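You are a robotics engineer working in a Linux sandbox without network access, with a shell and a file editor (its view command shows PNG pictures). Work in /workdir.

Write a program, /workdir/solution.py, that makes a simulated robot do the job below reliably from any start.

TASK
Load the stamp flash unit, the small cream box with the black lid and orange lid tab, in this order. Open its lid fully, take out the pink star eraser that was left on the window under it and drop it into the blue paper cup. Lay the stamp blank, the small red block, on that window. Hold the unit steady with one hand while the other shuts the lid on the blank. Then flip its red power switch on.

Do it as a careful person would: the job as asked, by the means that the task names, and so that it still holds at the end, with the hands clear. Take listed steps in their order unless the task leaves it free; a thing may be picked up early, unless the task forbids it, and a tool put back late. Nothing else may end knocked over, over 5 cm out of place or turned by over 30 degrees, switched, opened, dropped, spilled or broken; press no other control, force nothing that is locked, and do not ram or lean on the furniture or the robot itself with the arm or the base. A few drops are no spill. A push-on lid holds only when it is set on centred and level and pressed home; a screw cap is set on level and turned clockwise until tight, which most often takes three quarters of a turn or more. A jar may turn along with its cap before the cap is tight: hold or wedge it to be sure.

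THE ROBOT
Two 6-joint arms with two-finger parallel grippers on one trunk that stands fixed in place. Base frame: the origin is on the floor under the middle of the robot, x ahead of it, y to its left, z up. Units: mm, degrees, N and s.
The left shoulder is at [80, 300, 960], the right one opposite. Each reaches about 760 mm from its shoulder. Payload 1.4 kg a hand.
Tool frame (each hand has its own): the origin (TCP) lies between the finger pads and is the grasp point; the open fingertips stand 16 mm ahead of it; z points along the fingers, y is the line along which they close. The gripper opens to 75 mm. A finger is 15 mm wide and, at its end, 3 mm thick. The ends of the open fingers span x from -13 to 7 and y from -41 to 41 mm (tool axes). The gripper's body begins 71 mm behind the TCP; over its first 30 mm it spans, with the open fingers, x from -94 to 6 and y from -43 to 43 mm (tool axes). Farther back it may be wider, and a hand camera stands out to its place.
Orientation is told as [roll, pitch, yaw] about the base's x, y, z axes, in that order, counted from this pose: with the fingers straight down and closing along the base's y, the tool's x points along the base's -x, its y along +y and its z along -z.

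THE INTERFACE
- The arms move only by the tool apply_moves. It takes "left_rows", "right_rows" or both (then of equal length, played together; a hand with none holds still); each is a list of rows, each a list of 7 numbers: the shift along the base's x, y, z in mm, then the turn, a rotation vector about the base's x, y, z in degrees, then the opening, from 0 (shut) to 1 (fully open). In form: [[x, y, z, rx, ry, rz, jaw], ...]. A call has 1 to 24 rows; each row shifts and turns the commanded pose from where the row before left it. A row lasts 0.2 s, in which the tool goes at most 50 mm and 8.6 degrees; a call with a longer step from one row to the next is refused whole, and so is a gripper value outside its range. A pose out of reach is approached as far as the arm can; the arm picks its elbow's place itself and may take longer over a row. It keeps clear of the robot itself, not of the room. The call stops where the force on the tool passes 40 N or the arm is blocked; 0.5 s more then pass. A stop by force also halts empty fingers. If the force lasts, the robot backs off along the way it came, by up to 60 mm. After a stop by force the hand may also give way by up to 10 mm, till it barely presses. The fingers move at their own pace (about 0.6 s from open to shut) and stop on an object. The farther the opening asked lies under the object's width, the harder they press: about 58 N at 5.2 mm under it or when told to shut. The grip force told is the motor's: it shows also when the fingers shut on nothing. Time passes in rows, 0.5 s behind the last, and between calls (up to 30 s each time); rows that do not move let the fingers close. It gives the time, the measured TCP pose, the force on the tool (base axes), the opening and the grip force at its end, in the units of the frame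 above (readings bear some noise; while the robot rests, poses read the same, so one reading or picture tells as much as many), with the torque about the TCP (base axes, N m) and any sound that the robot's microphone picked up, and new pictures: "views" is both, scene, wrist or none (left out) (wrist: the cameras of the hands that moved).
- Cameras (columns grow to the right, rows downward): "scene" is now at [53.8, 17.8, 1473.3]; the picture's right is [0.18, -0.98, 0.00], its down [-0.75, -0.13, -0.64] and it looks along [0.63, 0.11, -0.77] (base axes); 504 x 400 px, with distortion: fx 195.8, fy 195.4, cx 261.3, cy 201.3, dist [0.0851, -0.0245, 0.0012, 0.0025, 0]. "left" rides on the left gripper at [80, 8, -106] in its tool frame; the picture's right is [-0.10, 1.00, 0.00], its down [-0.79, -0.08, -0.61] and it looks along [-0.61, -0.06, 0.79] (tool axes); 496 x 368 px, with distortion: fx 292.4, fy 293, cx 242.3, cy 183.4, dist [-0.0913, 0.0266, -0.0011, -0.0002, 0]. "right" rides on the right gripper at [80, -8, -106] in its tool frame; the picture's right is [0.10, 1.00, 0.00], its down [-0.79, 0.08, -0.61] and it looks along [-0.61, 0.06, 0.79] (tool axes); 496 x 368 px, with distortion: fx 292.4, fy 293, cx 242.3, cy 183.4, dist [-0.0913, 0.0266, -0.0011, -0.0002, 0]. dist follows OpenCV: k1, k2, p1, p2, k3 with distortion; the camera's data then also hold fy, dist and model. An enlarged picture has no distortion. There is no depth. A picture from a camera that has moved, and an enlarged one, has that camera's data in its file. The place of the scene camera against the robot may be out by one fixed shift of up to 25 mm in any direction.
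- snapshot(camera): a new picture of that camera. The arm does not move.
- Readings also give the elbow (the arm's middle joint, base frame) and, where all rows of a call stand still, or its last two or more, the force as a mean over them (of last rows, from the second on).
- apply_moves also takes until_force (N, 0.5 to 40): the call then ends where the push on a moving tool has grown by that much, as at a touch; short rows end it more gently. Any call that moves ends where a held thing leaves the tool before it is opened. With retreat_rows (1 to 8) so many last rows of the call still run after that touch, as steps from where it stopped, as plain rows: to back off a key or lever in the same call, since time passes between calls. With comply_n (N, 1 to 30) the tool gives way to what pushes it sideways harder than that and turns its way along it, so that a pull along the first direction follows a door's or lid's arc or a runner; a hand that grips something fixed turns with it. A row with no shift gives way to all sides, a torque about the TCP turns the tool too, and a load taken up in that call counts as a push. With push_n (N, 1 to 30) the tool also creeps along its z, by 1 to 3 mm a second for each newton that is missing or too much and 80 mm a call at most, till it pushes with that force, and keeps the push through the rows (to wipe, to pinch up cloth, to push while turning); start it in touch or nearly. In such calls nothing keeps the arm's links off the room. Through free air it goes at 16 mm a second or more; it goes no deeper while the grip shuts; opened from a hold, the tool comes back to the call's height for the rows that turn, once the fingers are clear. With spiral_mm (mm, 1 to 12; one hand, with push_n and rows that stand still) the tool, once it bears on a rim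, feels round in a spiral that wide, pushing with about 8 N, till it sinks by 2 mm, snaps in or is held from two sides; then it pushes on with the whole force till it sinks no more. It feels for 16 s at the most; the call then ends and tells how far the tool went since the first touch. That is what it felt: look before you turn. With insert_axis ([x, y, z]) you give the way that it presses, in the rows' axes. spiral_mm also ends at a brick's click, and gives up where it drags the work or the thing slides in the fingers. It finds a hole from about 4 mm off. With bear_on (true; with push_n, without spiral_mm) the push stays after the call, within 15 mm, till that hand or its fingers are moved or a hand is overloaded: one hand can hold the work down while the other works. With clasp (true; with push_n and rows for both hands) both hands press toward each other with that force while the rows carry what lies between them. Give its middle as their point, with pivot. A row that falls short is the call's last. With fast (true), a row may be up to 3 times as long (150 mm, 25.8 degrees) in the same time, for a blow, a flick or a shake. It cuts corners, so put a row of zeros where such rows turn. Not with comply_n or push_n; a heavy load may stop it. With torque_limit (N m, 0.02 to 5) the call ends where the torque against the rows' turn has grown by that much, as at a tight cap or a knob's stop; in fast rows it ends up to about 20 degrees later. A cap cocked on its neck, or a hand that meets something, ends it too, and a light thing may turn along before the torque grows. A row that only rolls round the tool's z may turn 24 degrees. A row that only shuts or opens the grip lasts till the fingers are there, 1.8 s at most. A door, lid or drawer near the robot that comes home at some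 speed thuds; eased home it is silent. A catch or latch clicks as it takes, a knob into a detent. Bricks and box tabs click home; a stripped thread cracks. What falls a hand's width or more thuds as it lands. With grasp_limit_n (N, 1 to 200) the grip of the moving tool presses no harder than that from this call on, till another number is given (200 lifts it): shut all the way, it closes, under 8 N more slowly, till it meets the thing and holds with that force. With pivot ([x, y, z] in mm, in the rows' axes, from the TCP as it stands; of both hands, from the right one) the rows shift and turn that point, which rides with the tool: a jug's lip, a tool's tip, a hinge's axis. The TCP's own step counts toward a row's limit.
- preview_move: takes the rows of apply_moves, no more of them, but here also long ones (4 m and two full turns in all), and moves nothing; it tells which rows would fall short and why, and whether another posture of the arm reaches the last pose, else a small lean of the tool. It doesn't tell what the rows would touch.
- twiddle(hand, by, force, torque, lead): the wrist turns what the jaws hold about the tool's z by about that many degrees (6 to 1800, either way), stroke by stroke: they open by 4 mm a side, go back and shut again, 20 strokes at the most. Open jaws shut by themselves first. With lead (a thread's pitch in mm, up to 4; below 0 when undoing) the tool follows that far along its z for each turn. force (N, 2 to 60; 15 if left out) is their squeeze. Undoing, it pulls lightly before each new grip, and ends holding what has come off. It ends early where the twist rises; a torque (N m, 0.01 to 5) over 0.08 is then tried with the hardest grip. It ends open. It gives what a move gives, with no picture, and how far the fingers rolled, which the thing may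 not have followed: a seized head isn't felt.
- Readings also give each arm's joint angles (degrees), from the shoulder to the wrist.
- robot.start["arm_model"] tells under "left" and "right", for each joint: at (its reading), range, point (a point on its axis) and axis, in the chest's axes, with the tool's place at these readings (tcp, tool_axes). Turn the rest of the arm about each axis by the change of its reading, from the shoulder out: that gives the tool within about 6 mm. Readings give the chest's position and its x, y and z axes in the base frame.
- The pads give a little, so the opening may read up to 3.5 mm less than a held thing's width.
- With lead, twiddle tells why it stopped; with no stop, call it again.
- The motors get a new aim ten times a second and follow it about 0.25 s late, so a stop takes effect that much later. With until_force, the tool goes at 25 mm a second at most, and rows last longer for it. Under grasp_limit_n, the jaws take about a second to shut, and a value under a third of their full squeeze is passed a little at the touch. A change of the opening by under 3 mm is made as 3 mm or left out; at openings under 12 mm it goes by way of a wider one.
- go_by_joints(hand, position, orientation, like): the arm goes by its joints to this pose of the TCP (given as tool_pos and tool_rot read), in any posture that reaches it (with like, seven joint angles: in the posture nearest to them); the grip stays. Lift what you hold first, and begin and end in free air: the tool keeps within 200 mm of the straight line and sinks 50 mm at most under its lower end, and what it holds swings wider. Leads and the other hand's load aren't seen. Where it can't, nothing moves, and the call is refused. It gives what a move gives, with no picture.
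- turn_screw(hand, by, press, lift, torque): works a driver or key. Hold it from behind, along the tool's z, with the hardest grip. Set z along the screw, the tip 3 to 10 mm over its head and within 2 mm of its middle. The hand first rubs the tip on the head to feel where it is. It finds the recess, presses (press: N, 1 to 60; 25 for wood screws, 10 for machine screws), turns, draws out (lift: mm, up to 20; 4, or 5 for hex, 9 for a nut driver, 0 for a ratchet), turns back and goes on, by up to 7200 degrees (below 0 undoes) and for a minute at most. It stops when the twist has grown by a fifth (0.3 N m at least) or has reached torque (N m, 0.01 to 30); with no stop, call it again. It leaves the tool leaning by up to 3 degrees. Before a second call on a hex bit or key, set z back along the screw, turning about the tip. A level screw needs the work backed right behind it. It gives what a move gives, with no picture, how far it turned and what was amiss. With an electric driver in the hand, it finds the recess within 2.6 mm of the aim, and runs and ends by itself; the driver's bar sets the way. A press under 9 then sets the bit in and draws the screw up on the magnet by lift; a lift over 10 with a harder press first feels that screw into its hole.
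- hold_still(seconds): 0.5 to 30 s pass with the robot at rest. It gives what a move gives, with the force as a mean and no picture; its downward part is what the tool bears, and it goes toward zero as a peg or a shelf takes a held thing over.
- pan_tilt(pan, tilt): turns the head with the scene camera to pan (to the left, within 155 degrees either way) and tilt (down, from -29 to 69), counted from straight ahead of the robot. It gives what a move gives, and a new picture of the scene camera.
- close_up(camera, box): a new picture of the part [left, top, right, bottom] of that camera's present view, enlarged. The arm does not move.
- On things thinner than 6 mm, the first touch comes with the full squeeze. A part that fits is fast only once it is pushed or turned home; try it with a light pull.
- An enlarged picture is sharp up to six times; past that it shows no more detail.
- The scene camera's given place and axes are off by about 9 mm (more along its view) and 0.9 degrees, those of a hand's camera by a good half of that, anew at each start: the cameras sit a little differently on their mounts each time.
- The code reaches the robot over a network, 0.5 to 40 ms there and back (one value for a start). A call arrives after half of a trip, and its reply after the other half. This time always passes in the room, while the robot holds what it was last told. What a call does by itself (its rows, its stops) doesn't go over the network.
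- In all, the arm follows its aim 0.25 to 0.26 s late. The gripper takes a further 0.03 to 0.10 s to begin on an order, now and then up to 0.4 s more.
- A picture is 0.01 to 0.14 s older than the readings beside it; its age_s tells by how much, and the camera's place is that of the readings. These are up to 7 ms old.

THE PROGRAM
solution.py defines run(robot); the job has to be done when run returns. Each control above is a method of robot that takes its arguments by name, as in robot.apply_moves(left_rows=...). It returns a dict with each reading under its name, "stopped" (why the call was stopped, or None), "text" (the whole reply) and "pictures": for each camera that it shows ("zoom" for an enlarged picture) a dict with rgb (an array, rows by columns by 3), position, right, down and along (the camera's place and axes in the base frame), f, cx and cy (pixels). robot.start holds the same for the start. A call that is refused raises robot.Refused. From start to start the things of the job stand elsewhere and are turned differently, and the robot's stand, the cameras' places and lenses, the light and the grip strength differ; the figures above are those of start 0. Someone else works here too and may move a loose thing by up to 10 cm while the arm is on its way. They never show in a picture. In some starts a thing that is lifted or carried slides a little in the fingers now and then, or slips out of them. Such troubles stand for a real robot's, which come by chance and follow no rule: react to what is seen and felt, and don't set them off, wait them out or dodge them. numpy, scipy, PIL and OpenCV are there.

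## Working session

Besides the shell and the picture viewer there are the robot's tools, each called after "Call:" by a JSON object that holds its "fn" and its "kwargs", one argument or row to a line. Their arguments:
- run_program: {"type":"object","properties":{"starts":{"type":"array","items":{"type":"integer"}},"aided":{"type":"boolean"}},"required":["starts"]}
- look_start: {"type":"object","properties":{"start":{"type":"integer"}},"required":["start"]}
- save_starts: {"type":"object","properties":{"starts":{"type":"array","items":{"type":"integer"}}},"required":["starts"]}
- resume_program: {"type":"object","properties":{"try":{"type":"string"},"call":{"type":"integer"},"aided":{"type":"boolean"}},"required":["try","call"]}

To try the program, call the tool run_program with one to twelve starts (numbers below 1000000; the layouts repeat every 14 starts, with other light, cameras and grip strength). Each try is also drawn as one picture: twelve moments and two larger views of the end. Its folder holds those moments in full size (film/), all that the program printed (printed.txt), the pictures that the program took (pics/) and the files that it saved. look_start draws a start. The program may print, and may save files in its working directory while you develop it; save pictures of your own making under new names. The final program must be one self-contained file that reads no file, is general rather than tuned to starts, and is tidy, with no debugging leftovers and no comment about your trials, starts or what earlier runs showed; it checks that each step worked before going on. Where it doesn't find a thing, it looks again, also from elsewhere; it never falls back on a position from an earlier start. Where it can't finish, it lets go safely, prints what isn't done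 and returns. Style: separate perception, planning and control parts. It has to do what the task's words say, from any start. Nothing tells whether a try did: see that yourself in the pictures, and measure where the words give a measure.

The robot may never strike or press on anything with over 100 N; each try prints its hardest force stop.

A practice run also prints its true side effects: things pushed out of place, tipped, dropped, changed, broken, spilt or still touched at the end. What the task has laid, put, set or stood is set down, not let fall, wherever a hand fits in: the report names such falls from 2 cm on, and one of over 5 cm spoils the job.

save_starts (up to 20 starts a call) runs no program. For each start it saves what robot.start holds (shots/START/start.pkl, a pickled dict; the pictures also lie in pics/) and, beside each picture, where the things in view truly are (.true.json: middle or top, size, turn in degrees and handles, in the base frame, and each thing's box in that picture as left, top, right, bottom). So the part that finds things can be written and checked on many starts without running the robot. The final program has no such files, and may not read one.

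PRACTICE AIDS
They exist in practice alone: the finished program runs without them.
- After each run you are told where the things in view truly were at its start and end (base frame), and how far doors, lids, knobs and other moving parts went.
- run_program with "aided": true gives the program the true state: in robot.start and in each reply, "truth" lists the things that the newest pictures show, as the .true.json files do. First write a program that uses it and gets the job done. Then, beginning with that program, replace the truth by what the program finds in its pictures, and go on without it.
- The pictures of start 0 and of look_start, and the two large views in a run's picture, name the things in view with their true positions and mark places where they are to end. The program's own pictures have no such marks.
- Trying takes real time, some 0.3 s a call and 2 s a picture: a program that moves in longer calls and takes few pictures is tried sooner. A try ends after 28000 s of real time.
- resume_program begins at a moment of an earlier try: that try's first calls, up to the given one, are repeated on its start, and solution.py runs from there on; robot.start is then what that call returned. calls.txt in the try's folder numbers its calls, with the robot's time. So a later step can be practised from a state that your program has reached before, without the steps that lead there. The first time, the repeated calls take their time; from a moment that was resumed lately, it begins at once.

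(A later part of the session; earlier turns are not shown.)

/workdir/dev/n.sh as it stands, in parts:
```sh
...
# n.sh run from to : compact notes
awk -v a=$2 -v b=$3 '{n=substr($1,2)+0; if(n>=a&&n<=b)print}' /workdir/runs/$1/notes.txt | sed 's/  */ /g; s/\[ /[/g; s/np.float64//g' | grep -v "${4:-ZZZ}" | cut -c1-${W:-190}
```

Call:
{"fn": "run_program", "kwargs": {
  "starts": [0,1,2,3,4,5],
  "aided": true
}}

```text
start 0: the program ran to its end; ended at 242 s after 164 calls; force stops 0; side effects: none; picture: runs/019_start0/film.png
truly, at the start (base frame, mm): flash unit lid middle [683.0, 113.0, 991.0], turned to -0.0 degrees (shut 0.0, open 100.0); treat cup middle [503.0, -138.0, 915.0], turned -123.0 degrees; stamp blank middle [491.0, 156.0, 891.0], turned -154.0 degrees; stamp flash unit middle [670.0, 100.0, 931.0], turned -45.0 degrees; stamp flash unit power switch middle [547.0, 76.0, 916.0], turned to -0.0 degrees (shut 0.0, open 48.0); bunting flag middle [525.0, -270.0, 880.0], its own corners [[460.0, -215.0, 880.0], [460.0, -325.0, 880.0], [590.0, -325.0, 880.0], [590.0, -215.0, 880.0]], 100% lying open; sign pouch middle [524.0, 544.0, 882.0], turned -93.0 degrees; heat bench ribbon spool drawer middle [631.0, -198.0, 759.0], slid to 0.0 (shut 0.0, open 315.0); mini notebook drawer middle [631.0, 468.0, 759.0], slid to 0.0 (shut 0.0, open 315.0); presser foot middle [710.0, -176.0, 995.0], slid to 30.0 (shut 0.0, open 30.0); tacker handwheel middle [700.0, -473.0, 1085.0], turned to 0.0 degrees (shut 0.0, open 360.0); thread reel middle [700.0, -340.0, 1154.0], turned -90.0 degrees; stamp flash unit flash button middle [674.0, 5.0, 964.0], slid to -0.0 (shut 0.0, open 3.0); laminator middle [760.0, 540.0, 960.0], turned -90.0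 degrees
truly, at the end (base frame, mm): flash unit lid middle [739.0, 169.0, 1055.0], turned to 100.0 degrees (shut 0.0, open 100.0); treat cup middle [503.0, -138.0, 915.0], turned -123.0 degrees; stamp blank middle [676.0, 104.0, 971.0], turned 163.0 degrees; flash window top [672.0, 102.0, 960.0], turned -45.0 degrees; stamp flash unit middle [670.0, 100.0, 931.0], turned -45.0 degrees; stamp flash unit power switch middle [547.0, 77.0, 916.0], turned to -0.0 degrees (shut 0.0, open 48.0); bunting flag middle [525.0, -270.0, 880.0], its own corners [[460.0, -215.0, 880.0], [460.0, -325.0, 880.0], [590.0, -325.0, 880.0], [590.0, -215.0, 880.0]], 100% lying open; bar tack machine power switch middle [637.0, -420.0, 984.0], turned to -0.0 degrees (shut 0.0, open 48.0); sign pouch middle [524.0, 544.0, 882.0], turned -93.0 degrees; sign pouch middle [520.0, 550.0, 881.0], turned -91.0 degrees; bar tack machine sew button middle [632.0, -340.0, 934.0], slid to -0.0 (shut 0.0, open 3.0); tacker handwheel middle [700.0, -473.0, 1085.0], turned to 0.0 degrees (shut 0.0, open 360.0); thread reel middle [700.0, -340.0, 1154.0], turned -90.0 degrees; tacker needle bar middle [700.0, -205.0, 1026.0], slid to -0.0 (shut 0.0, open 40.0); presser foot middle [710.0, -176.0, 995.0], slid to 30.0 (shut 0.0, open 30.0); mini notebook drawer middle [631.0, 468.0, 759.0], slid to 0.0 (shut 0.0, open 315.0)
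truly, parts that move: flash unit lid turns from 0 (shut) to 100 (open) degrees: -0 at the start, -0 to 100 on the way, 100 at the end; stamp flash unit power switch turns from 0 (shut) to 48 (open) degrees: -0 at the start, -0 to -0 on the way, -0 at the end; heat bench ribbon spool drawer slides from 0 (shut) to 315 (open) mm: 0 at the start, 0 to 0 on the way, 0 at the end; mini notebook drawer slides from 0 (shut) to 315 (open) mm: 0 at the start, 0 to 0 on the way, 0 at the end; presser foot slides from 0 (shut) to 30 (open) mm: 30 at the start, 30 to 30 on the way, 30 at the end; tacker handwheel turns from 0 (shut) to 360 (open) degrees: 0 at the start, 0 to 0 on the way, 0 at the end; stamp flash unit flash button slides from 0 (shut) to 3 (open) mm: -0 at the start, -0 to -0 on the way, -0 at the end; laminator power switch turns from 0 (shut) to 48 (open) degrees: -0 at the start, -0 to -0 on the way, -0 at the end
bin_eraser: the eraser slipped out of the fingers
lay_blank: the blank slipped out of the fingers
Done: the eraser is in the cup, the blank lies under the shut lid, and the unit is on.

start 1: the program ran to its end; ended at 247 s after 163 calls; force stops 0; side effects: none; picture: runs/019_start1/film.png
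truly, at the start (base frame, mm): flash unit lid middle [683.0, -87.0, 991.0], turned to -0.0 degrees (shut 0.0, open 100.0); treat cup middle [570.0, -331.0, 915.0], turned 92.0 degrees; stamp blank middle [581.0, 103.0, 891.0], turned 90.0 degrees; stamp flash unit middle [670.0, -100.0, 931.0], turned -45.0 degrees; stamp flash unit power switch middle [547.0, -124.0, 916.0], turned to -0.0 degrees (shut 0.0, open 48.0); sign pouch middle [520.0, 350.0, 881.0], turned -91.0 degrees; sign pouch middle [524.0, 344.0, 882.0], turned -93.0 degrees; bunting flag middle [525.0, -470.0, 880.0], its own corners [[460.0, -415.0, 880.0], [460.0, -525.0, 880.0], [590.0, -525.0, 880.0], [590.0, -415.0, 880.0]], 100% lying open; mini notebook drawer middle [631.0, 268.0, 759.0], slid to 0.0 (shut 0.0, open 315.0); heat bench ribbon spool drawer middle [631.0, -398.0, 759.0], slid to 0.0 (shut 0.0, open 315.0); stamp flash unit flash button middle [674.0, -195.0, 964.0], slid to -0.0 (shut 0.0, open 3.0); presser foot middle [710.0, -376.0, 995.0], slid to 30.0 (shut 0.0, open 30.0); laminator middle [760.0, 340.0, 960.0], turned -90.0 degrees; bar tack machine power switch middle [637.0, -620.0, 984.0], turned to -0.0 degrees (shut 0.0, open 48.0)
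truly, at the end (base frame, mm): flash unit lid middle [739.0, -31.0, 1055.0], turned to 100.0 degrees (shut 0.0, open 100.0); treat cup middle [570.0, -331.0, 915.0], turned 92.0 degrees; stamp blank middle [674.0, -97.0, 971.0], turned 148.0 degrees; flash window top [672.0, -98.0, 960.0], turned -45.0 degrees; stamp flash unit middle [670.0, -100.0, 931.0], turned -45.0 degrees; stamp flash unit power switch middle [547.0, -124.0, 916.0], turned to -0.0 degrees (shut 0.0, open 48.0); sign pouch middle [520.0, 350.0, 881.0], turned -91.0 degrees; sign pouch middle [524.0, 344.0, 882.0], turned -93.0 degrees; bunting flag middle [525.0, -470.0, 880.0], its own corners [[460.0, -415.0, 880.0], [460.0, -525.0, 880.0], [590.0, -525.0, 880.0], [590.0, -415.0, 880.0]], 100% lying open; laminator power switch middle [630.0, 375.0, 934.0], turned to -0.0 degrees (shut 0.0, open 48.0); tacker needle bar middle [700.0, -405.0, 1026.0], slid to -0.0 (shut 0.0, open 40.0); bar tack machine sew button middle [632.0, -540.0, 934.0], slid to -0.0 (shut 0.0, open 3.0); presser foot middle [710.0, -376.0, 995.0], slid to 30.0 (shut 0.0, open 30.0); bar tack machine power switch middle [637.0, -620.0, 984.0], turned to -0.0 degrees (shut 0.0, open 48.0); thread reel middle [700.0, -540.0, 1154.0], turned -90.0 degrees; stamp flash unit flash button middle [674.0, -195.0, 964.0], slid to -0.0 (shut 0.0, open 3.0)
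truly, parts that move: flash unit lid turns from 0 (shut) to 100 (open) degrees: -0 at the start, -0 to 100 on the way, 100 at the end; stamp flash unit power switch turns from 0 (shut) to 48 (open) degrees: -0 at the start, -0 to -0 on the way, -0 at the end; mini notebook drawer slides from 0 (shut) to 315 (open) mm: 0 at the start, 0 to 0 on the way, 0 at the end; heat bench ribbon spool drawer slides from 0 (shut) to 315 (open) mm: 0 at the start, 0 to 0 on the way, 0 at the end; stamp flash unit flash button slides from 0 (shut) to 3 (open) mm: -0 at the start, -0 to -0 on the way, -0 at the end; presser foot slides from 0 (shut) to 30 (open) mm: 30 at the start, 30 to 30 on the way, 30 at the end; bar tack machine power switch turns from 0 (shut) to 48 (open) degrees: -0 at the start, -0 to -0 on the way, -0 at the end; laminator power switch turns from 0 (shut) to 48 (open) degrees: -0 at the start, -0 to -0 on the way, -0 at the end
bin_eraser: the eraser slipped out of the fingers
lay_blank: the blank slipped out of the fingers
Done: the eraser is in the cup, the blank lies under the shut lid, and the unit is on.

start 2: the program ran to its end; ended at 268 s after 185 calls; force stops 0; side effects: stamp blank was dropped, not set down; stamp blank was let fall 6 cm into its place; picture: runs/019_start2/film.png
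truly, at the start (base frame, mm): flash unit lid middle [633.0, -37.0, 991.0], turned to -0.0 degrees (shut 0.0, open 100.0); treat cup middle [476.0, -292.0, 915.0], turned -103.0 degrees; stamp blank middle [477.0, 172.0, 891.0], turned -12.0 degrees; stamp flash unit middle [620.0, -50.0, 931.0], turned -45.0 degrees; stamp flash unit power switch middle [497.0, -74.0, 916.0], turned to -0.0 degrees (shut 0.0, open 48.0); sign pouch middle [470.0, 400.0, 881.0], turned -91.0 degrees; sign pouch middle [474.0, 394.0, 882.0], turned -93.0 degrees; bunting flag middle [475.0, -420.0, 880.0], its own corners [[410.0, -365.0, 880.0], [410.0, -475.0, 880.0], [540.0, -475.0, 880.0], [540.0, -365.0, 880.0]], 100% lying open; mini notebook drawer middle [581.0, 318.0, 759.0], slid to 0.0 (shut 0.0, open 315.0); heat bench ribbon spool drawer middle [581.0, -348.0, 759.0], slid to 0.0 (shut 0.0, open 315.0); laminator power switch middle [580.0, 425.0, 934.0], turned to -0.0 degrees (shut 0.0, open 48.0); bar tack machine sew button middle [582.0, -490.0, 934.0], slid to -0.0 (shut 0.0, open 3.0); stamp flash unit flash button middle [624.0, -145.0, 964.0], slid to -0.0 (shut 0.0, open 3.0); presser foot middle [660.0, -326.0, 995.0], slid to 30.0 (shut 0.0, open 30.0); bar tack machine power switch middle [587.0, -570.0, 984.0], turned to -0.0 degrees (shut 0.0, open 48.0); laminator middle [710.0, 390.0, 960.0], turned -90.0 degrees
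truly, at the end (base frame, mm): flash unit lid middle [689.0, 19.0, 1055.0], turned to 100.0 degrees (shut 0.0, open 100.0); treat cup middle [476.0, -292.0, 915.0], turned -103.0 degrees; stamp blank middle [623.0, -45.0, 971.0], turned -29.0 degrees; flash window top [622.0, -48.0, 960.0], turned -45.0 degrees; stamp flash unit middle [620.0, -50.0, 931.0], turned -45.0 degrees; stamp flash unit power switch middle [497.0, -74.0, 916.0], turned to -0.0 degrees (shut 0.0, open 48.0); sign pouch middle [470.0, 400.0, 881.0], turned -91.0 degrees; sign pouch middle [474.0, 394.0, 882.0], turned -93.0 degrees; bunting flag middle [475.0, -420.0, 880.0], its own corners [[410.0, -365.0, 880.0], [410.0, -475.0, 880.0], [540.0, -475.0, 880.0], [540.0, -365.0, 880.0]], 100% lying open; laminator power switch middle [580.0, 425.0, 934.0], turned to -0.0 degrees (shut 0.0, open 48.0); bar tack machine sew button middle [582.0, -490.0, 934.0], slid to -0.0 (shut 0.0, open 3.0); bar tack machine power switch middle [587.0, -570.0, 984.0], turned to -0.0 degrees (shut 0.0, open 48.0); tacker needle bar middle [650.0, -355.0, 1026.0], slid to -0.0 (shut 0.0, open 40.0); thread reel middle [650.0, -490.0, 1154.0], turned -90.0 degrees; presser foot middle [660.0, -326.0, 995.0], slid to 30.0 (shut 0.0, open 30.0); tacker handwheel middle [650.0, -623.0, 1085.0], turned to 0.0 degrees (shut 0.0, open 360.0)
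truly, parts that move: flash unit lid turns from 0 (shut) to 100 (open) degrees: -0 at the start, -0 to 100 on the way, 100 at the end; stamp flash unit power switch turns from 0 (shut) to 48 (open) degrees: -0 at the start, -0 to -0 on the way, -0 at the end; mini notebook drawer slides from 0 (shut) to 315 (open) mm: 0 at the start, 0 to 0 on the way, 0 at the end; heat bench ribbon spool drawer slides from 0 (shut) to 315 (open) mm: 0 at the start, 0 to 0 on the way, 0 at the end; laminator power switch turns from 0 (shut) to 48 (open) degrees: -0 at the start, -0 to -0 on the way, -0 at the end; bar tack machine sew button slides from 0 (shut) to 3 (open) mm: -0 at the start, -0 to -0 on the way, -0 at the end; stamp flash unit flash button slides from 0 (shut) to 3 (open) mm: -0 at the start, -0 to -0 on the way, -0 at the end; presser foot slides from 0 (shut) to 30 (open) mm: 30 at the start, 30 to 30 on the way, 30 at the end
bin_eraser: the eraser slipped out of the fingers
bin_eraser: the eraser is no longer where it was
lay_blank: the blank slipped out of the fingers
Done: the eraser is in the cup, the blank lies under the shut lid, and the unit is on.

start 3: the program ran to its end; ended at 126 s after 102 calls; force stops 0; side effects: none; picture: runs/019_start3/film.png
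truly, at the start (base frame, mm): flash unit lid middle [733.0, 63.0, 991.0], turned to -0.0 degrees (shut 0.0, open 100.0); treat cup middle [603.0, -145.0, 915.0], turned 93.0 degrees; stamp blank middle [631.0, 254.0, 891.0], turned 91.0 degrees; stamp flash unit middle [720.0, 50.0, 931.0], turned -45.0 degrees; stamp flash unit power switch middle [597.0, 26.0, 916.0], turned to -0.0 degrees (shut 0.0, open 48.0); bunting flag middle [575.0, -320.0, 880.0], its own corners [[510.0, -265.0, 880.0], [510.0, -375.0, 880.0], [640.0, -375.0, 880.0], [640.0, -265.0, 880.0]], 100% lying open; sign pouch middle [574.0, 494.0, 882.0], turned -93.0 degrees; sign pouch middle [570.0, 500.0, 881.0], turned -91.0 degrees; heat bench ribbon spool drawer middle [681.0, -248.0, 759.0], slid to 0.0 (shut 0.0, open 315.0); mini notebook drawer middle [681.0, 418.0, 759.0], slid to 0.0 (shut 0.0, open 315.0); bar tack machine power switch middle [687.0, -470.0, 984.0], turned to -0.0 degrees (shut 0.0, open 48.0); presser foot middle [760.0, -226.0, 995.0], slid to 30.0 (shut 0.0, open 30.0); stamp flash unit flash button middle [724.0, -45.0, 964.0], slid to -0.0 (shut 0.0, open 3.0)
truly, at the end (base frame, mm): flash unit lid middle [789.0, 119.0, 1055.0], turned to 100.0 degrees (shut 0.0, open 100.0); star eraser middle [679.0, -94.0, 887.0], turned -102.0 degrees; treat cup middle [603.0, -145.0, 915.0], turned 93.0 degrees; stamp blank middle [631.0, 254.0, 891.0], turned 91.0 degrees; flash window top [722.0, 52.0, 960.0], turned -45.0 degrees; stamp flash unit middle [720.0, 50.0, 931.0], turned -45.0 degrees; stamp flash unit power switch middle [597.0, 26.0, 916.0], turned to -0.0 degrees (shut 0.0, open 48.0); bunting flag middle [575.0, -320.0, 880.0], its own corners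 [[510.0, -265.0, 880.0], [510.0, -375.0, 880.0], [640.0, -375.0, 880.0], [640.0, -265.0, 880.0]], 100% lying open; sign pouch middle [570.0, 500.0, 881.0], turned -91.0 degrees; sign pouch middle [574.0, 494.0, 882.0], turned -93.0 degrees; bar tack machine power switch middle [687.0, -470.0, 984.0], turned to -0.0 degrees (shut 0.0, open 48.0); bar tack machine sew button middle [682.0, -390.0, 934.0], slid to -0.0 (shut 0.0, open 3.0); laminator power switch middle [680.0, 525.0, 934.0], turned to -0.0 degrees (shut 0.0, open 48.0); thread reel middle [750.0, -390.0, 1154.0], turned -90.0 degrees; tacker handwheel middle [750.0, -523.0, 1085.0], turned to 0.0 degrees (shut 0.0, open 360.0); tacker needle bar middle [750.0, -255.0, 1026.0], slid to -0.0 (shut 0.0, open 40.0)
truly, parts that move: flash unit lid turns from 0 (shut) to 100 (open) degrees: -0 at the start, -0 to 100 on the way, 100 at the end; stamp flash unit power switch turns from 0 (shut) to 48 (open) degrees: -0 at the start, -0 to -0 on the way, -0 at the end; heat bench ribbon spool drawer slides from 0 (shut) to 315 (open) mm: 0 at the start, 0 to 0 on the way, 0 at the end; mini notebook drawer slides from 0 (shut) to 315 (open) mm: 0 at the start, 0 to 0 on the way, 0 at the end; bar tack machine power switch turns from 0 (shut) to 48 (open) degrees: -0 at the start, -0 to -0 on the way, -0 at the end; presser foot slides from 0 (shut) to 30 (open) mm: 30 at the start, 30 to 30 on the way, 30 at the end; stamp flash unit flash button slides from 0 (shut) to 3 (open) mm: -0 at the start, -0 to -0 on the way, -0 at the end; laminator power switch turns from 0 (shut) to 48 (open) degrees: -0 at the start, -0 to -0 on the way, -0 at the end
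bin_eraser: the eraser slipped out of the fingers
bin_eraser: found no way to take the eraser there
bin_eraser: found no way to take the eraser there
bin_eraser: found no way to take the eraser there
bin_eraser: found no way to take the eraser there
Not done: drop the eraser into the cup; lay the blank on the window; shut the lid; switch the unit on

start 4: the program ran to its end; ended at 515 s after 321 calls; force stops 0; side effects: stamp blank on the floor; picture: runs/019_start4/film.png
truly, at the start (base frame, mm): flash unit lid middle [733.0, 63.0, 991.0], turned to -0.0 degrees (shut 0.0, open 100.0); treat cup middle [567.0, -211.0, 915.0], turned 147.0 degrees; stamp blank middle [595.0, 232.0, 891.0], turned -72.0 degrees; stamp flash unit middle [720.0, 50.0, 931.0], turned -45.0 degrees; stamp flash unit power switch middle [597.0, 26.0, 916.0], turned to -0.0 degrees (shut 0.0, open 48.0); bunting flag middle [575.0, -320.0, 880.0], its own corners [[510.0, -265.0, 880.0], [510.0, -375.0, 880.0], [640.0, -375.0, 880.0], [640.0, -265.0, 880.0]], 100% lying open; sign pouch middle [574.0, 494.0, 882.0], turned -93.0 degrees; sign pouch middle [570.0, 500.0, 881.0], turned -91.0 degrees; heat bench ribbon spool drawer middle [681.0, -248.0, 759.0], slid to 0.0 (shut 0.0, open 315.0); mini notebook drawer middle [681.0, 418.0, 759.0], slid to 0.0 (shut 0.0, open 315.0); bar tack machine power switch middle [687.0, -470.0, 984.0], turned to -0.0 degrees (shut 0.0, open 48.0); laminator power switch middle [680.0, 525.0, 934.0], turned to -0.0 degrees (shut 0.0, open 48.0); presser foot middle [760.0, -226.0, 995.0], slid to 30.0 (shut 0.0, open 30.0); stamp flash unit flash button middle [724.0, -45.0, 964.0], slid to -0.0 (shut 0.0, open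 3.0)
truly, at the end (base frame, mm): flash unit lid middle [789.0, 119.0, 1055.0], turned to 100.0 degrees (shut 0.0, open 100.0); treat cup middle [567.0, -213.0, 915.0], turned 148.0 degrees; flash window top [722.0, 52.0, 960.0], turned -45.0 degrees; stamp flash unit middle [720.0, 50.0, 931.0], turned -45.0 degrees; stamp flash unit power switch middle [597.0, 27.0, 916.0], turned to -0.0 degrees (shut 0.0, open 48.0); bunting flag middle [575.0, -320.0, 880.0], its own corners [[510.0, -265.0, 880.0], [510.0, -375.0, 880.0], [640.0, -375.0, 880.0], [640.0, -265.0, 880.0]], 100% lying open; bar tack machine power switch middle [687.0, -470.0, 984.0], turned to -0.0 degrees (shut 0.0, open 48.0); bar tack machine sew button middle [682.0, -390.0, 934.0], slid to -0.0 (shut 0.0, open 3.0); thread reel middle [750.0, -390.0, 1154.0], turned -90.0 degrees; tacker handwheel middle [750.0, -523.0, 1085.0], turned to 0.0 degrees (shut 0.0, open 360.0); tacker needle bar middle [750.0, -255.0, 1026.0], slid to -0.0 (shut 0.0, open 40.0); presser foot middle [760.0, -226.0, 995.0], slid to 30.0 (shut 0.0, open 30.0); mini notebook drawer middle [681.0, 418.0, 759.0], slid to 0.0 (shut 0.0, open 315.0)
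truly, parts that move: flash unit lid turns from 0 (shut) to 100 (open) degrees: -0 at the start, -0 to 100 on the way, 100 at the end; stamp flash unit power switch turns from 0 (shut) to 48 (open) degrees: -0 at the start, -0 to -0 on the way, -0 at the end; heat bench ribbon spool drawer slides from 0 (shut) to 315 (open) mm: 0 at the start, 0 to 0 on the way, 0 at the end; mini notebook drawer slides from 0 (shut) to 315 (open) mm: 0 at the start, 0 to 0 on the way, 0 at the end; bar tack machine power switch turns from 0 (shut) to 48 (open) degrees: -0 at the start, -0 to -0 on the way, -0 at the end; laminator power switch turns from 0 (shut) to 48 (open) degrees: -0 at the start, -0 to -0 on the way, -0 at the end; presser foot slides from 0 (shut) to 30 (open) mm: 30 at the start, 30 to 30 on the way, 30 at the end; stamp flash unit flash button slides from 0 (shut) to 3 (open) mm: -0 at the start, -0 to -0 on the way, -0 at the end
bin_eraser: the eraser slipped out of the fingers
lay_blank: the blank slipped out of the fingers
lay_blank: the blank was not found
lay_blank: the blank was not found
lay_blank: the blank was not found
lay_blank: the blank was not found
Not done: lay the blank on the window; shut the lid; switch the unit on

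start 5: the program ran to its end; ended at 244 s after 162 calls; force stops 0; side effects: none; picture: runs/019_start5/film.png
truly, at the start (base frame, mm): flash unit lid middle [633.0, -87.0, 991.0], turned to -0.0 degrees (shut 0.0, open 100.0); treat cup middle [473.0, -353.0, 915.0], turned 45.0 degrees; stamp blank middle [479.0, 183.0, 891.0], turned 119.0 degrees; stamp flash unit middle [620.0, -100.0, 931.0], turned -45.0 degrees; stamp flash unit power switch middle [497.0, -124.0, 916.0], turned to -0.0 degrees (shut 0.0, open 48.0); sign pouch middle [470.0, 350.0, 881.0], turned -91.0 degrees; sign pouch middle [474.0, 344.0, 882.0], turned -93.0 degrees; bunting flag middle [475.0, -470.0, 880.0], its own corners [[410.0, -415.0, 880.0], [410.0, -525.0, 880.0], [540.0, -525.0, 880.0], [540.0, -415.0, 880.0]], 100% lying open; laminator power switch middle [580.0, 375.0, 934.0], turned to -0.0 degrees (shut 0.0, open 48.0); mini notebook drawer middle [581.0, 268.0, 759.0], slid to 0.0 (shut 0.0, open 315.0); heat bench ribbon spool drawer middle [581.0, -398.0, 759.0], slid to 0.0 (shut 0.0, open 315.0); stamp flash unit flash button middle [624.0, -195.0, 964.0], slid to -0.0 (shut 0.0, open 3.0); bar tack machine sew button middle [582.0, -540.0, 934.0], slid to -0.0 (shut 0.0, open 3.0); presser foot middle [660.0, -376.0, 995.0], slid to 30.0 (shut 0.0, open 30.0); laminator middle [710.0, 340.0, 960.0], turned -90.0 degrees; bar tack machine power switch middle [587.0, -620.0, 984.0], turned to -0.0 degrees (shut 0.0, open 48.0)
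truly, at the end (base frame, mm): flash unit lid middle [689.0, -31.0, 1055.0], turned to 100.0 degrees (shut 0.0, open 100.0); treat cup middle [473.0, -353.0, 915.0], turned 45.0 degrees; stamp blank middle [626.0, -96.0, 971.0], turned 109.0 degrees; flash window top [622.0, -98.0, 960.0], turned -45.0 degrees; stamp flash unit middle [620.0, -100.0, 931.0], turned -45.0 degrees; stamp flash unit power switch middle [497.0, -123.0, 916.0], turned to -0.0 degrees (shut 0.0, open 48.0); sign pouch middle [470.0, 350.0, 881.0], turned -91.0 degrees; sign pouch middle [474.0, 344.0, 882.0], turned -93.0 degrees; bunting flag middle [475.0, -470.0, 880.0], its own corners [[410.0, -415.0, 880.0], [410.0, -525.0, 880.0], [540.0, -525.0, 880.0], [540.0, -415.0, 880.0]], 100% lying open; laminator power switch middle [580.0, 375.0, 934.0], turned to -0.0 degrees (shut 0.0, open 48.0); tacker needle bar middle [650.0, -405.0, 1026.0], slid to -0.0 (shut 0.0, open 40.0); presser foot middle [660.0, -376.0, 995.0], slid to 30.0 (shut 0.0, open 30.0); bar tack machine sew button middle [582.0, -540.0, 934.0], slid to -0.0 (shut 0.0, open 3.0); stamp flash unit flash button middle [624.0, -195.0, 964.0], slid to -0.0 (shut 0.0, open 3.0); thread reel middle [650.0, -540.0, 1154.0], turned -90.0 degrees; bar tack machine power switch middle [587.0, -620.0, 984.0], turned to -0.0 degrees (shut 0.0, open 48.0)
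truly, parts that move: flash unit lid turns from 0 (shut) to 100 (open) degrees: -0 at the start, -0 to 100 on the way, 100 at the end; stamp flash unit power switch turns from 0 (shut) to 48 (open) degrees: -0 at the start, -0 to -0 on the way, -0 at the end; laminator power switch turns from 0 (shut) to 48 (open) degrees: -0 at the start, -0 to -0 on the way, -0 at the end; mini notebook drawer slides from 0 (shut) to 315 (open) mm: 0 at the start, 0 to 0 on the way, 0 at the end; heat bench ribbon spool drawer slides from 0 (shut) to 315 (open) mm: 0 at the start, 0 to 0 on the way, 0 at the end; stamp flash unit flash button slides from 0 (shut) to 3 (open) mm: -0 at the start, -0 to -0 on the way, -0 at the end; bar tack machine sew button slides from 0 (shut) to 3 (open) mm: -0 at the start, -0 to -0 on the way, -0 at the end; presser foot slides from 0 (shut) to 30 (open) mm: 30 at the start, 30 to 30 on the way, 30 at the end
bin_eraser: the eraser slipped out of the fingers
lay_blank: the blank slipped out of the fingers
Done: the eraser is in the cup, the blank lies under the shut lid, and the unit is on.
```

```bash
cd /workdir; for s in 0 1 2 3 4 5; do echo "--- $s"; grep -h "DROP\|CUP\|PRINT\| thing .* True\|grasp \|thud" runs/019_start$s/notes.txt | sed 's/  */ /g; s/\[ /[/g' | cut -c1-130 | awk '/DROP/{f=1} f' | grep -v "thing cup" | head -24; done
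```

```text
--- 0
[70] DROP eraser 1 17
[71] PRINT bin_eraser: the eraser slipped out of the fingers
[76] thing eraser True [661.7 123.9 959.4] u [-12.9 -5.7 80. ] 38 0
[80] thing eraser True [661.7 123.9 959.4] u [-12.9 -5.7 80. ] 38 0
[80] grasp left tilt 55.00 w 34.00 rel 55.00 pitch 0 to [50. -285.8 90. ] az -16.18 -42.96
[82] grasp left tilt 55.00 w 34.00 rel 55.00 pitch 0 to [50. -285.8 90. ] az -16.18 -42.96
[92] CUP 271.93 43.67
[111] thing blank True [495.3 171.7 879.4] u [-165.9 -86.7 0. ] 27 0
[111] grasp left tilt 45.00 w 30.60 rel 55.00 pitch 0 to [-0. 5. 80.] az 26.53 -16.01
[113] grasp left tilt 45.00 w 30.60 rel 55.00 pitch 0 to [-0. 5. 80.] az 26.53 -16.01
[123] DROP blank 10 16
[126] PRINT lay_blank: the blank slipped out of the fingers
[140] thing blank True [610.2 126.5 959.4] u [-51.8 -39.5 80. ] 3 0
[140] grasp left tilt 55.00 w 30.60 rel 60.00 pitch 0 to [-0. 5. 80.] az 2.58 -16.01
[142] grasp left tilt 55.00 w 30.60 rel 60.00 pitch 0 to [-0. 5. 80.] az 2.58 -16.01
[164] thing blank True [680.4 123.2 959.4] u [1.1 6.8 80. ] 163 0
[164] PRINT Done: the eraser is in the cup, the blank lies under the shut lid, and the unit is on.
--- 1
[67] DROP eraser 1 16
[68] PRINT bin_eraser: the eraser slipped out of the fingers
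[73] thing eraser True [656.4 -116.6 961. ] u [-5.7 -11.4 80. ] 36 0
[77] thing eraser True [656.4 -116.6 961. ] u [-5.7 -11.5 80. ] 36 0
[77] grasp right tilt 55.00 w 34.00 rel 55.00 pitch 0 to [93. -233.8 90. ] az 17.96 -4.91
[79] grasp right tilt 55.00 w 34.00 rel 55.00 pitch 0 to [93. -233.8 90. ] az 17.96 -4.91
[94] CUP 297.87 87.95
[116] thing blank True [579.5 89.4 881. ] u [-205.6 80.5 0. ] 90 0
[116] grasp left tilt 50.00 w 53.00 rel 80.00 pitch 0 to [0. 5. 80.] az 0.27 -33.74
[118] grasp left tilt 50.00 w 53.00 rel 80.00 pitch 0 to [0. 5. 80.] az 0.27 -33.74
[129] DROP blank 6 19
[130] ! {'heard': 'thud'}
[130] PRINT lay_blank: the blank slipped out of the fingers
[135] thing blank True [616.9 41.7 881. ] u [-145.4 73. 0. ] 122 0
[135] grasp left tilt 50.00 w 30.60 rel 80.00 pitch 0 to [-0. 5. 80.] az -57.97 -33.74
[137] grasp left tilt 50.00 w 30.60 rel 80.00 pitch 0 to [-0. 5. 80.] az -57.97 -33.74
[163] thing blank True [672.4 -109.8 961. ] u [0.8 4.6 80. ] -32 0
[163] PRINT Done: the eraser is in the cup, the blank lies under the shut lid, and the unit is on.
--- 2
[68] DROP eraser 2 17
[69] PRINT bin_eraser: the eraser slipped out of the fingers
[74] thing eraser True [597.7 -48.7 961.4] u [3.1 -26.3 80. ] 35 0
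[78] thing eraser True [597.6 -48.7 961.4] u [3.1 -26.3 80. ] 35 0
[78] grasp right tilt 45.00 w 34.00 rel 45.00 pitch 0 to [69.6 -272.5 90. ] az 16.61 4.27
[80] grasp right tilt 45.00 w 34.00 rel 45.00 pitch 0 to [69.6 -272.5 90. ] az 16.61 4.27
[83] PRINT bin_eraser: the eraser is no longer where it was
[88] thing eraser True [647.9 -63.8 961.4] u [49.2 -1.4 80. ] 38 0
[92] thing eraser True [647.7 -63.8 961.4] u [49.1 -1.5 80. ] 38 0
[92] grasp right tilt 55.00 w 34.00 rel 55.00 pitch 0 to [69.6 -272.5 90. ] az 19.71 4.26
[94] grasp right tilt 55.00 w 34.00 rel 55.00 pitch 0 to [69.6 -272.5 90. ] az 19.71 4.26
[108] CUP 99.91 73.71
[136] thing blank True [472.3 193.5 881.4] u [-257. 55.9 0. ] -12 0
[136] grasp left tilt 45.00 w 30.60 rel 60.00 pitch 0 to [-0. 5. 80.] az -12.31 -30.18
[138] grasp left tilt 45.00 w 30.60 rel 60.00 pitch 0 to [-0. 5. 80.] az -12.31 -30.18
[149] DROP blank 13 20
[152] PRINT lay_blank: the blank slipped out of the fingers
[157] thing blank True [601.1 13.2 961.4] u [-38.3 19.9 80. ] -32 0
[157] grasp left tilt 60.00 w 30.60 rel 65.00 pitch 0 to [0. 5. 80.] az -31.99 -30.18
[159] grasp left tilt 60.00 w 30.60 rel 65.00 pitch 0 to [0. 5. 80.] az -31.99 -30.18
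[185] thing blank True [616.7 -22.9 961.4] u [-1.7 5.4 80. ] -29 0
[185] PRINT Done: the eraser is in the cup, the blank lies under the shut lid, and the unit is on.
--- 3
[68] DROP eraser 12 18
[69] ! {'heard': 'thud'}
[71] PRINT bin_eraser: the eraser slipped out of the fingers
[77] thing eraser True [687.2 -94.3 880.2] u [71.8 -131.1 0. ] -11 0
[81] thing eraser True [687.2 -94.3 880.2] u [71.8 -131.1 0. ] -11 0
[81] PRINT bin_eraser: found no way to take the eraser there
[84] thing eraser True [687.2 -94.3 880.2] u [71.8 -131.1 0. ] -11 0
[88] thing eraser True [687.2 -94.3 880.2] u [71.8 -131.1 0. ] -11 0
[88] PRINT bin_eraser: found no way to take the eraser there
[91] thing eraser True [687.2 -94.3 880.2] u [71.8 -131.1 0. ] -11 0
[95] thing eraser True [687.2 -94.3 880.2] u [71.8 -131.1 0. ] -11 0
[95] PRINT bin_eraser: found no way to take the eraser there
[98] thing eraser True [687.2 -94.3 880.2] u [71.8 -131.1 0. ] -11 0
[102] thing eraser True [687.2 -94.3 880.2] u [71.8 -131.1 0. ] -11 0
[102] PRINT bin_eraser: found no way to take the eraser there
[102] PRINT Not done: drop the eraser into the cup; lay the blank on the window; shut the lid; switch the unit on
--- 4
[70] DROP eraser 8 21
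[71] PRINT bin_eraser: the eraser slipped out of the fingers
[77] thing eraser True [659.8 -16.1 959.8] u [22.8 -75.4 80. ] 21 0
[81] thing eraser True [659.8 -16.1 959.8] u [22.8 -75.4 80. ] 21 0
[81] grasp right tilt 65.00 w 34.00 rel 65.00 pitch 0 to [76.9 -292.1 90. ] az 2.73 10.59
[83] grasp right tilt 70.00 w 34.00 rel 70.00 pitch 0 to [76.9 -292.1 90. ] az 2.73 10.59
[95] CUP 277.94 64.67
[117] thing blank True [569.6 233.5 879.8] u [-216.1 40.2 0. ] 108 0
[117] grasp left tilt 45.00 w 53.00 rel 70.00 pitch 0 to [0. 5. 80.] az 18.16 -20.77
[119] grasp left tilt 45.00 w 53.00 rel 70.00 pitch 0 to [0. 5. 80.] az 18.16 -20.77
[130] DROP blank 9 15
[131] ! {'heard': 'thud'}
[131] PRINT lay_blank: the blank slipped out of the fingers
[180] PRINT lay_blank: the blank was not found
[227] PRINT lay_blank: the blank was not found
[274] PRINT lay_blank: the blank was not found
[321] PRINT lay_blank: the blank was not found
[321] PRINT Not done: lay the blank on the window; shut the lid; switch the unit on
--- 5
[70] DROP eraser 7 21
[71] PRINT bin_eraser: the eraser slipped out of the fingers
[76] thing eraser True [583.8 -177. 960.5] u [15.5 -62.9 80. ] 24 0
[80] thing eraser True [583.8 -177. 960.5] u [15.5 -62.9 80. ] 24 0
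[80] grasp right tilt 40.00 w 34.00 rel 40.00 pitch 0 to [75.2 -282.6 90. ] az 5.55 -10.29
[82] grasp right tilt 40.00 w 34.00 rel 40.00 pitch 0 to [75.2 -282.6 90. ] az 5.55 -10.29
[93] CUP 210.13 61.67
[115] thing blank True [478. 161.1 880.5] u [-298.9 100.3 0. ] 119 0
[115] grasp left tilt 45.00 w 30.60 rel 65.00 pitch 0 to [-0. 5. 80.] az -60.93 -36.72
[117] grasp left tilt 45.00 w 30.60 rel 65.00 pitch 0 to [-0. 5. 80.] az -60.93 -36.72
[129] DROP blank 3 24
[131] PRINT lay_blank: the blank slipped out of the fingers
[137] thing blank True [491.6 150.3 880.5] u [-281.7 102.4 0. ] 124 0
[137] grasp right tilt 45.00 w 53.00 rel 45.00 pitch 0 to [-0. 5. 80.] az 33.64 17.95
[139] grasp right tilt 45.00 w 53.00 rel 45.00 pitch 0 to [-0. 5. 80.] az 33.64 17.95
[162] thing blank True [623.6 -117.8 960.5] u [1.6 7. 80. ] 108 0
[162] PRINT Done: the eraser is in the cup, the blank lies under the shut lid, and the unit is on.
```

```bash
cd /workdir; grep -h "PRINT" runs/0{08,09,10,11,12,16,17,18}*/notes.txt | grep -v Done | cut -d' ' -f3- | sort | uniq -c; f=$(grep -l "slipped" runs/0{08,09,10,11,12}*/notes.txt); echo $f; for g in $f; do grep -B8 -A8 "slipped" $g | sed 's/  */ /g; s/\[ /[/g' | cut -c1-150; done
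```

```text
      2 bin_eraser: the right hand did not get to its place
      2 lay_blank: the blank is no longer where it was
      1 lay_blank: the blank slipped out of the fingers
      1 open_lid: the left hand was stopped: stopped in row 7 (left hand): the force on the tool passed its limit at 40 N (the readings are from after the stop); the commanded pose is now the measured one
runs/012_start10/notes.txt
[83] settle right [-258.4 -8.1 80.9] err [-0.2 0.9 -1. ] [0.2 0.1 -0.2] n 1
[84] fix right OK [-257.1 -8.1 75.2] d [1.5 -1. -4.8] [-0.4 0.3 -0. ] x [0. -1.2 1.5 -0.6] share 0.93 bla36/36 bla12/14 bod21/24
[85] settle right [-260.6 -0. 48.9] err [-0.3 0.5 -0.3] [0.3 0. 0.1] n 1
[86] fix right OK [-259.7 0.3 48.3] d [1.2 -0.2 -0.3] [-0.1 -0. -0.1] x [0. -0.4 0.2 -0.6] share 0.88 bla34/36 bla12/14 bod13/17
[87] settle right [-261.1 6.7 26.9] err [-1.3 0.7 -0.7] [0.1 0.2 0.4] n 1
[90] gap right 0.00 53.20 30.70
[91] == set_down 0 t 125.80
[92] ! {'stopped': 'stopped in row 4 (right hand): the held thing left the tool; the commanded pose is now the measured one', 'stopped in row 4 (right
[93] PRINT lay_blank: the blank slipped out of the fingers
[93] == lay_blank 1 t 129.10
[93] == open_lid 1 t 129.10
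[94] travel right err [-3. -0.9 1.9]
[95] gap right 75.00 75.00 0.00
[96] fit_unit True [599.8 -55.1 881.3] -45.02 lid 99.58 -24.00 share 0.97 bod117/122 but18/18 dis28/28 lev9/10 lid85/87 pla22/23 tab30/32 win72/72
[98] thing blank True [429.3 141.4 881.3] u [-259.5 18.3 0. ] 119 0
[98] == take 1 t 135.20
[98] grasp right tilt 45.00 w 52.40 rel 50
```

View /workdir/runs/019_start4/film.png

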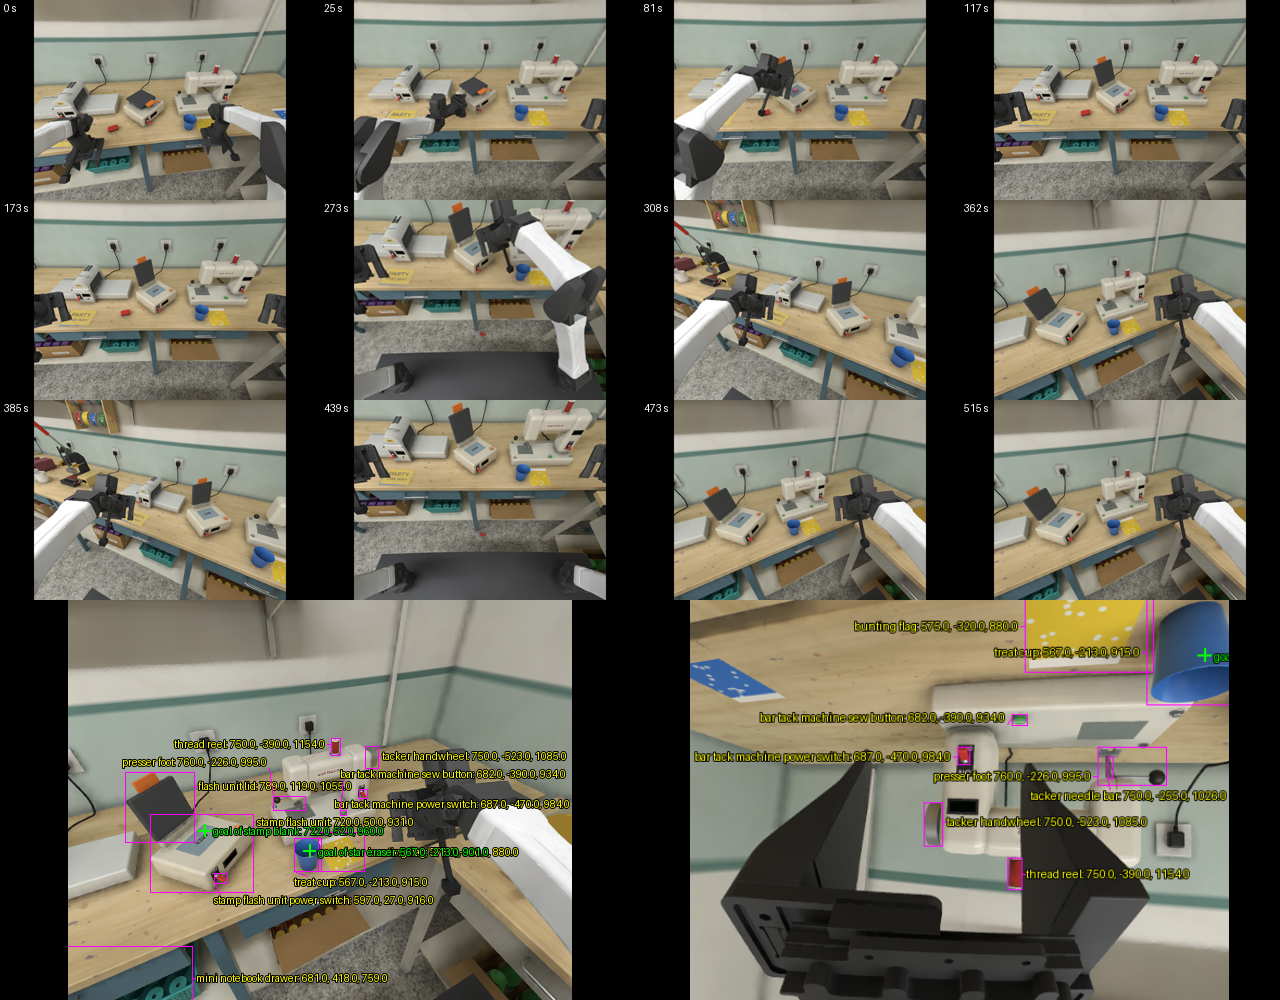

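```bash
cd /workdir/dev; cat lib.py t9.py; ls ../shots | tr '\n' ' '
```

```text
import glob,pickle,sys,os
for f in sorted(glob.glob('/workdir/src/[a-z]_*.py')): exec(compile(open(f).read(),f,'exec'))
np.set_printoptions(suppress=True, precision=1, linewidth=220)
from PIL import Image
def load(run): return pickle.load(open(glob.glob(f'/workdir/runs/{run}*')[0]+'/log.pkl','rb'))
def rpose(r,h): return Pose(r[h+'_tool_pos'],Rotation.from_euler('xyz',r[h+'_tool_rot'],degrees=True).as_matrix()@FINGERS_DOWN)
def draw(view,parts,scale=1):
    im=cv2.resize(view.rgb,None,fx=scale,fy=scale,interpolation=cv2.INTER_CUBIC); o=Outline(view,parts,3)
    for p,s in zip(o.pixels,view.shows(o.pixels)): cv2.circle(im,tuple(np.round((p+.5)*scale-.5).astype(int)),1 if scale>1 else 0,(0,255,0) if s else (255,0,255),-1)
    return im
def sheet(ims,cols,out='/tmp/a.png',w=None):
    h0,w0=ims[0].shape[:2]
    if w: h0,w0=int(h0*w/w0),w
    ims=[cv2.resize(i,(w0,h0),interpolation=cv2.INTER_AREA) for i in ims]
    while len(ims)%cols: ims.append(ims[0]*0)
    Image.fromarray(np.vstack([np.hstack(ims[k:k+cols]) for k in range(0,len(ims),cols)])).save(out)
from t2 import *
# planning-only simulation of righting, from random rests and yaws
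def settle_rest(b,R):
    th=b.blank; k=max(range(6),key=lambda k:(R@th.rests[k].R.T)[2,2]); M=R@th.rests[k].R.T
    return th.rests[k],np.degrees(np.arctan2(M[1,0]-M[0,1],M[0,0]+M[1,1]))
def one(a):
    s,seed=a; rng=np.random.default_rng(seed); job,b=setup(s); b.lid=100; b.eraser.place=None; th=b.blank
    k=rng.choice([0,1,2,3,2,3,4,5]); th.rest=th.rests[k]; f=rng.random()
    while True:
        p=th.place.p*(1-f)+b.unit.p*f+np.r_[rng.normal(0,25,2),0]; u=np.abs(b.unit.local(p)[:2])
        if (u<[75,65]).all() or (u>[130,120]).any(): break
        f=rng.random()
    p[2]=b.level_under(p); th.place=Pose(p,turn(Z*rng.uniform(0,360))); out=[f'{s} rest{k} u{b.unit.local(p).round()}']
    for n in range(7):
        try: g=plan_carry(job.hands,b,th,b.unit.at(WINDOW),b.unit.p+[-160,200,0],0 if th.upright else 90)
        except Trouble as e: return ' '.join(out)+' FAIL'
        th.rest,yaw=settle_rest(b,g.release.R@g.pose.R.T@th.frame.R); th.place=Pose(g.release.p,turn(Z*yaw)); out.append(f'{g.hand.side[0]}{"W" if g.release.p[2]>900 else "s"}{th.rests.index(th.rest)}')
        if on_window(b,th): return ' '.join(out)
    return ' '.join(out)+' LOOP'
if __name__=='__main__':
    from multiprocessing import Pool
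    R=Pool(2).map(one,[(s%14,s) for s in range(112)]); print(*[r for r in R if 'FAIL' in r or 'LOOP' in r],sep='\n'); print(np.bincount([len(r.split(']')[1].split()) for r in R]))
0 1 10 11 12 13 2 3 4 5 6 7 8 9 
```

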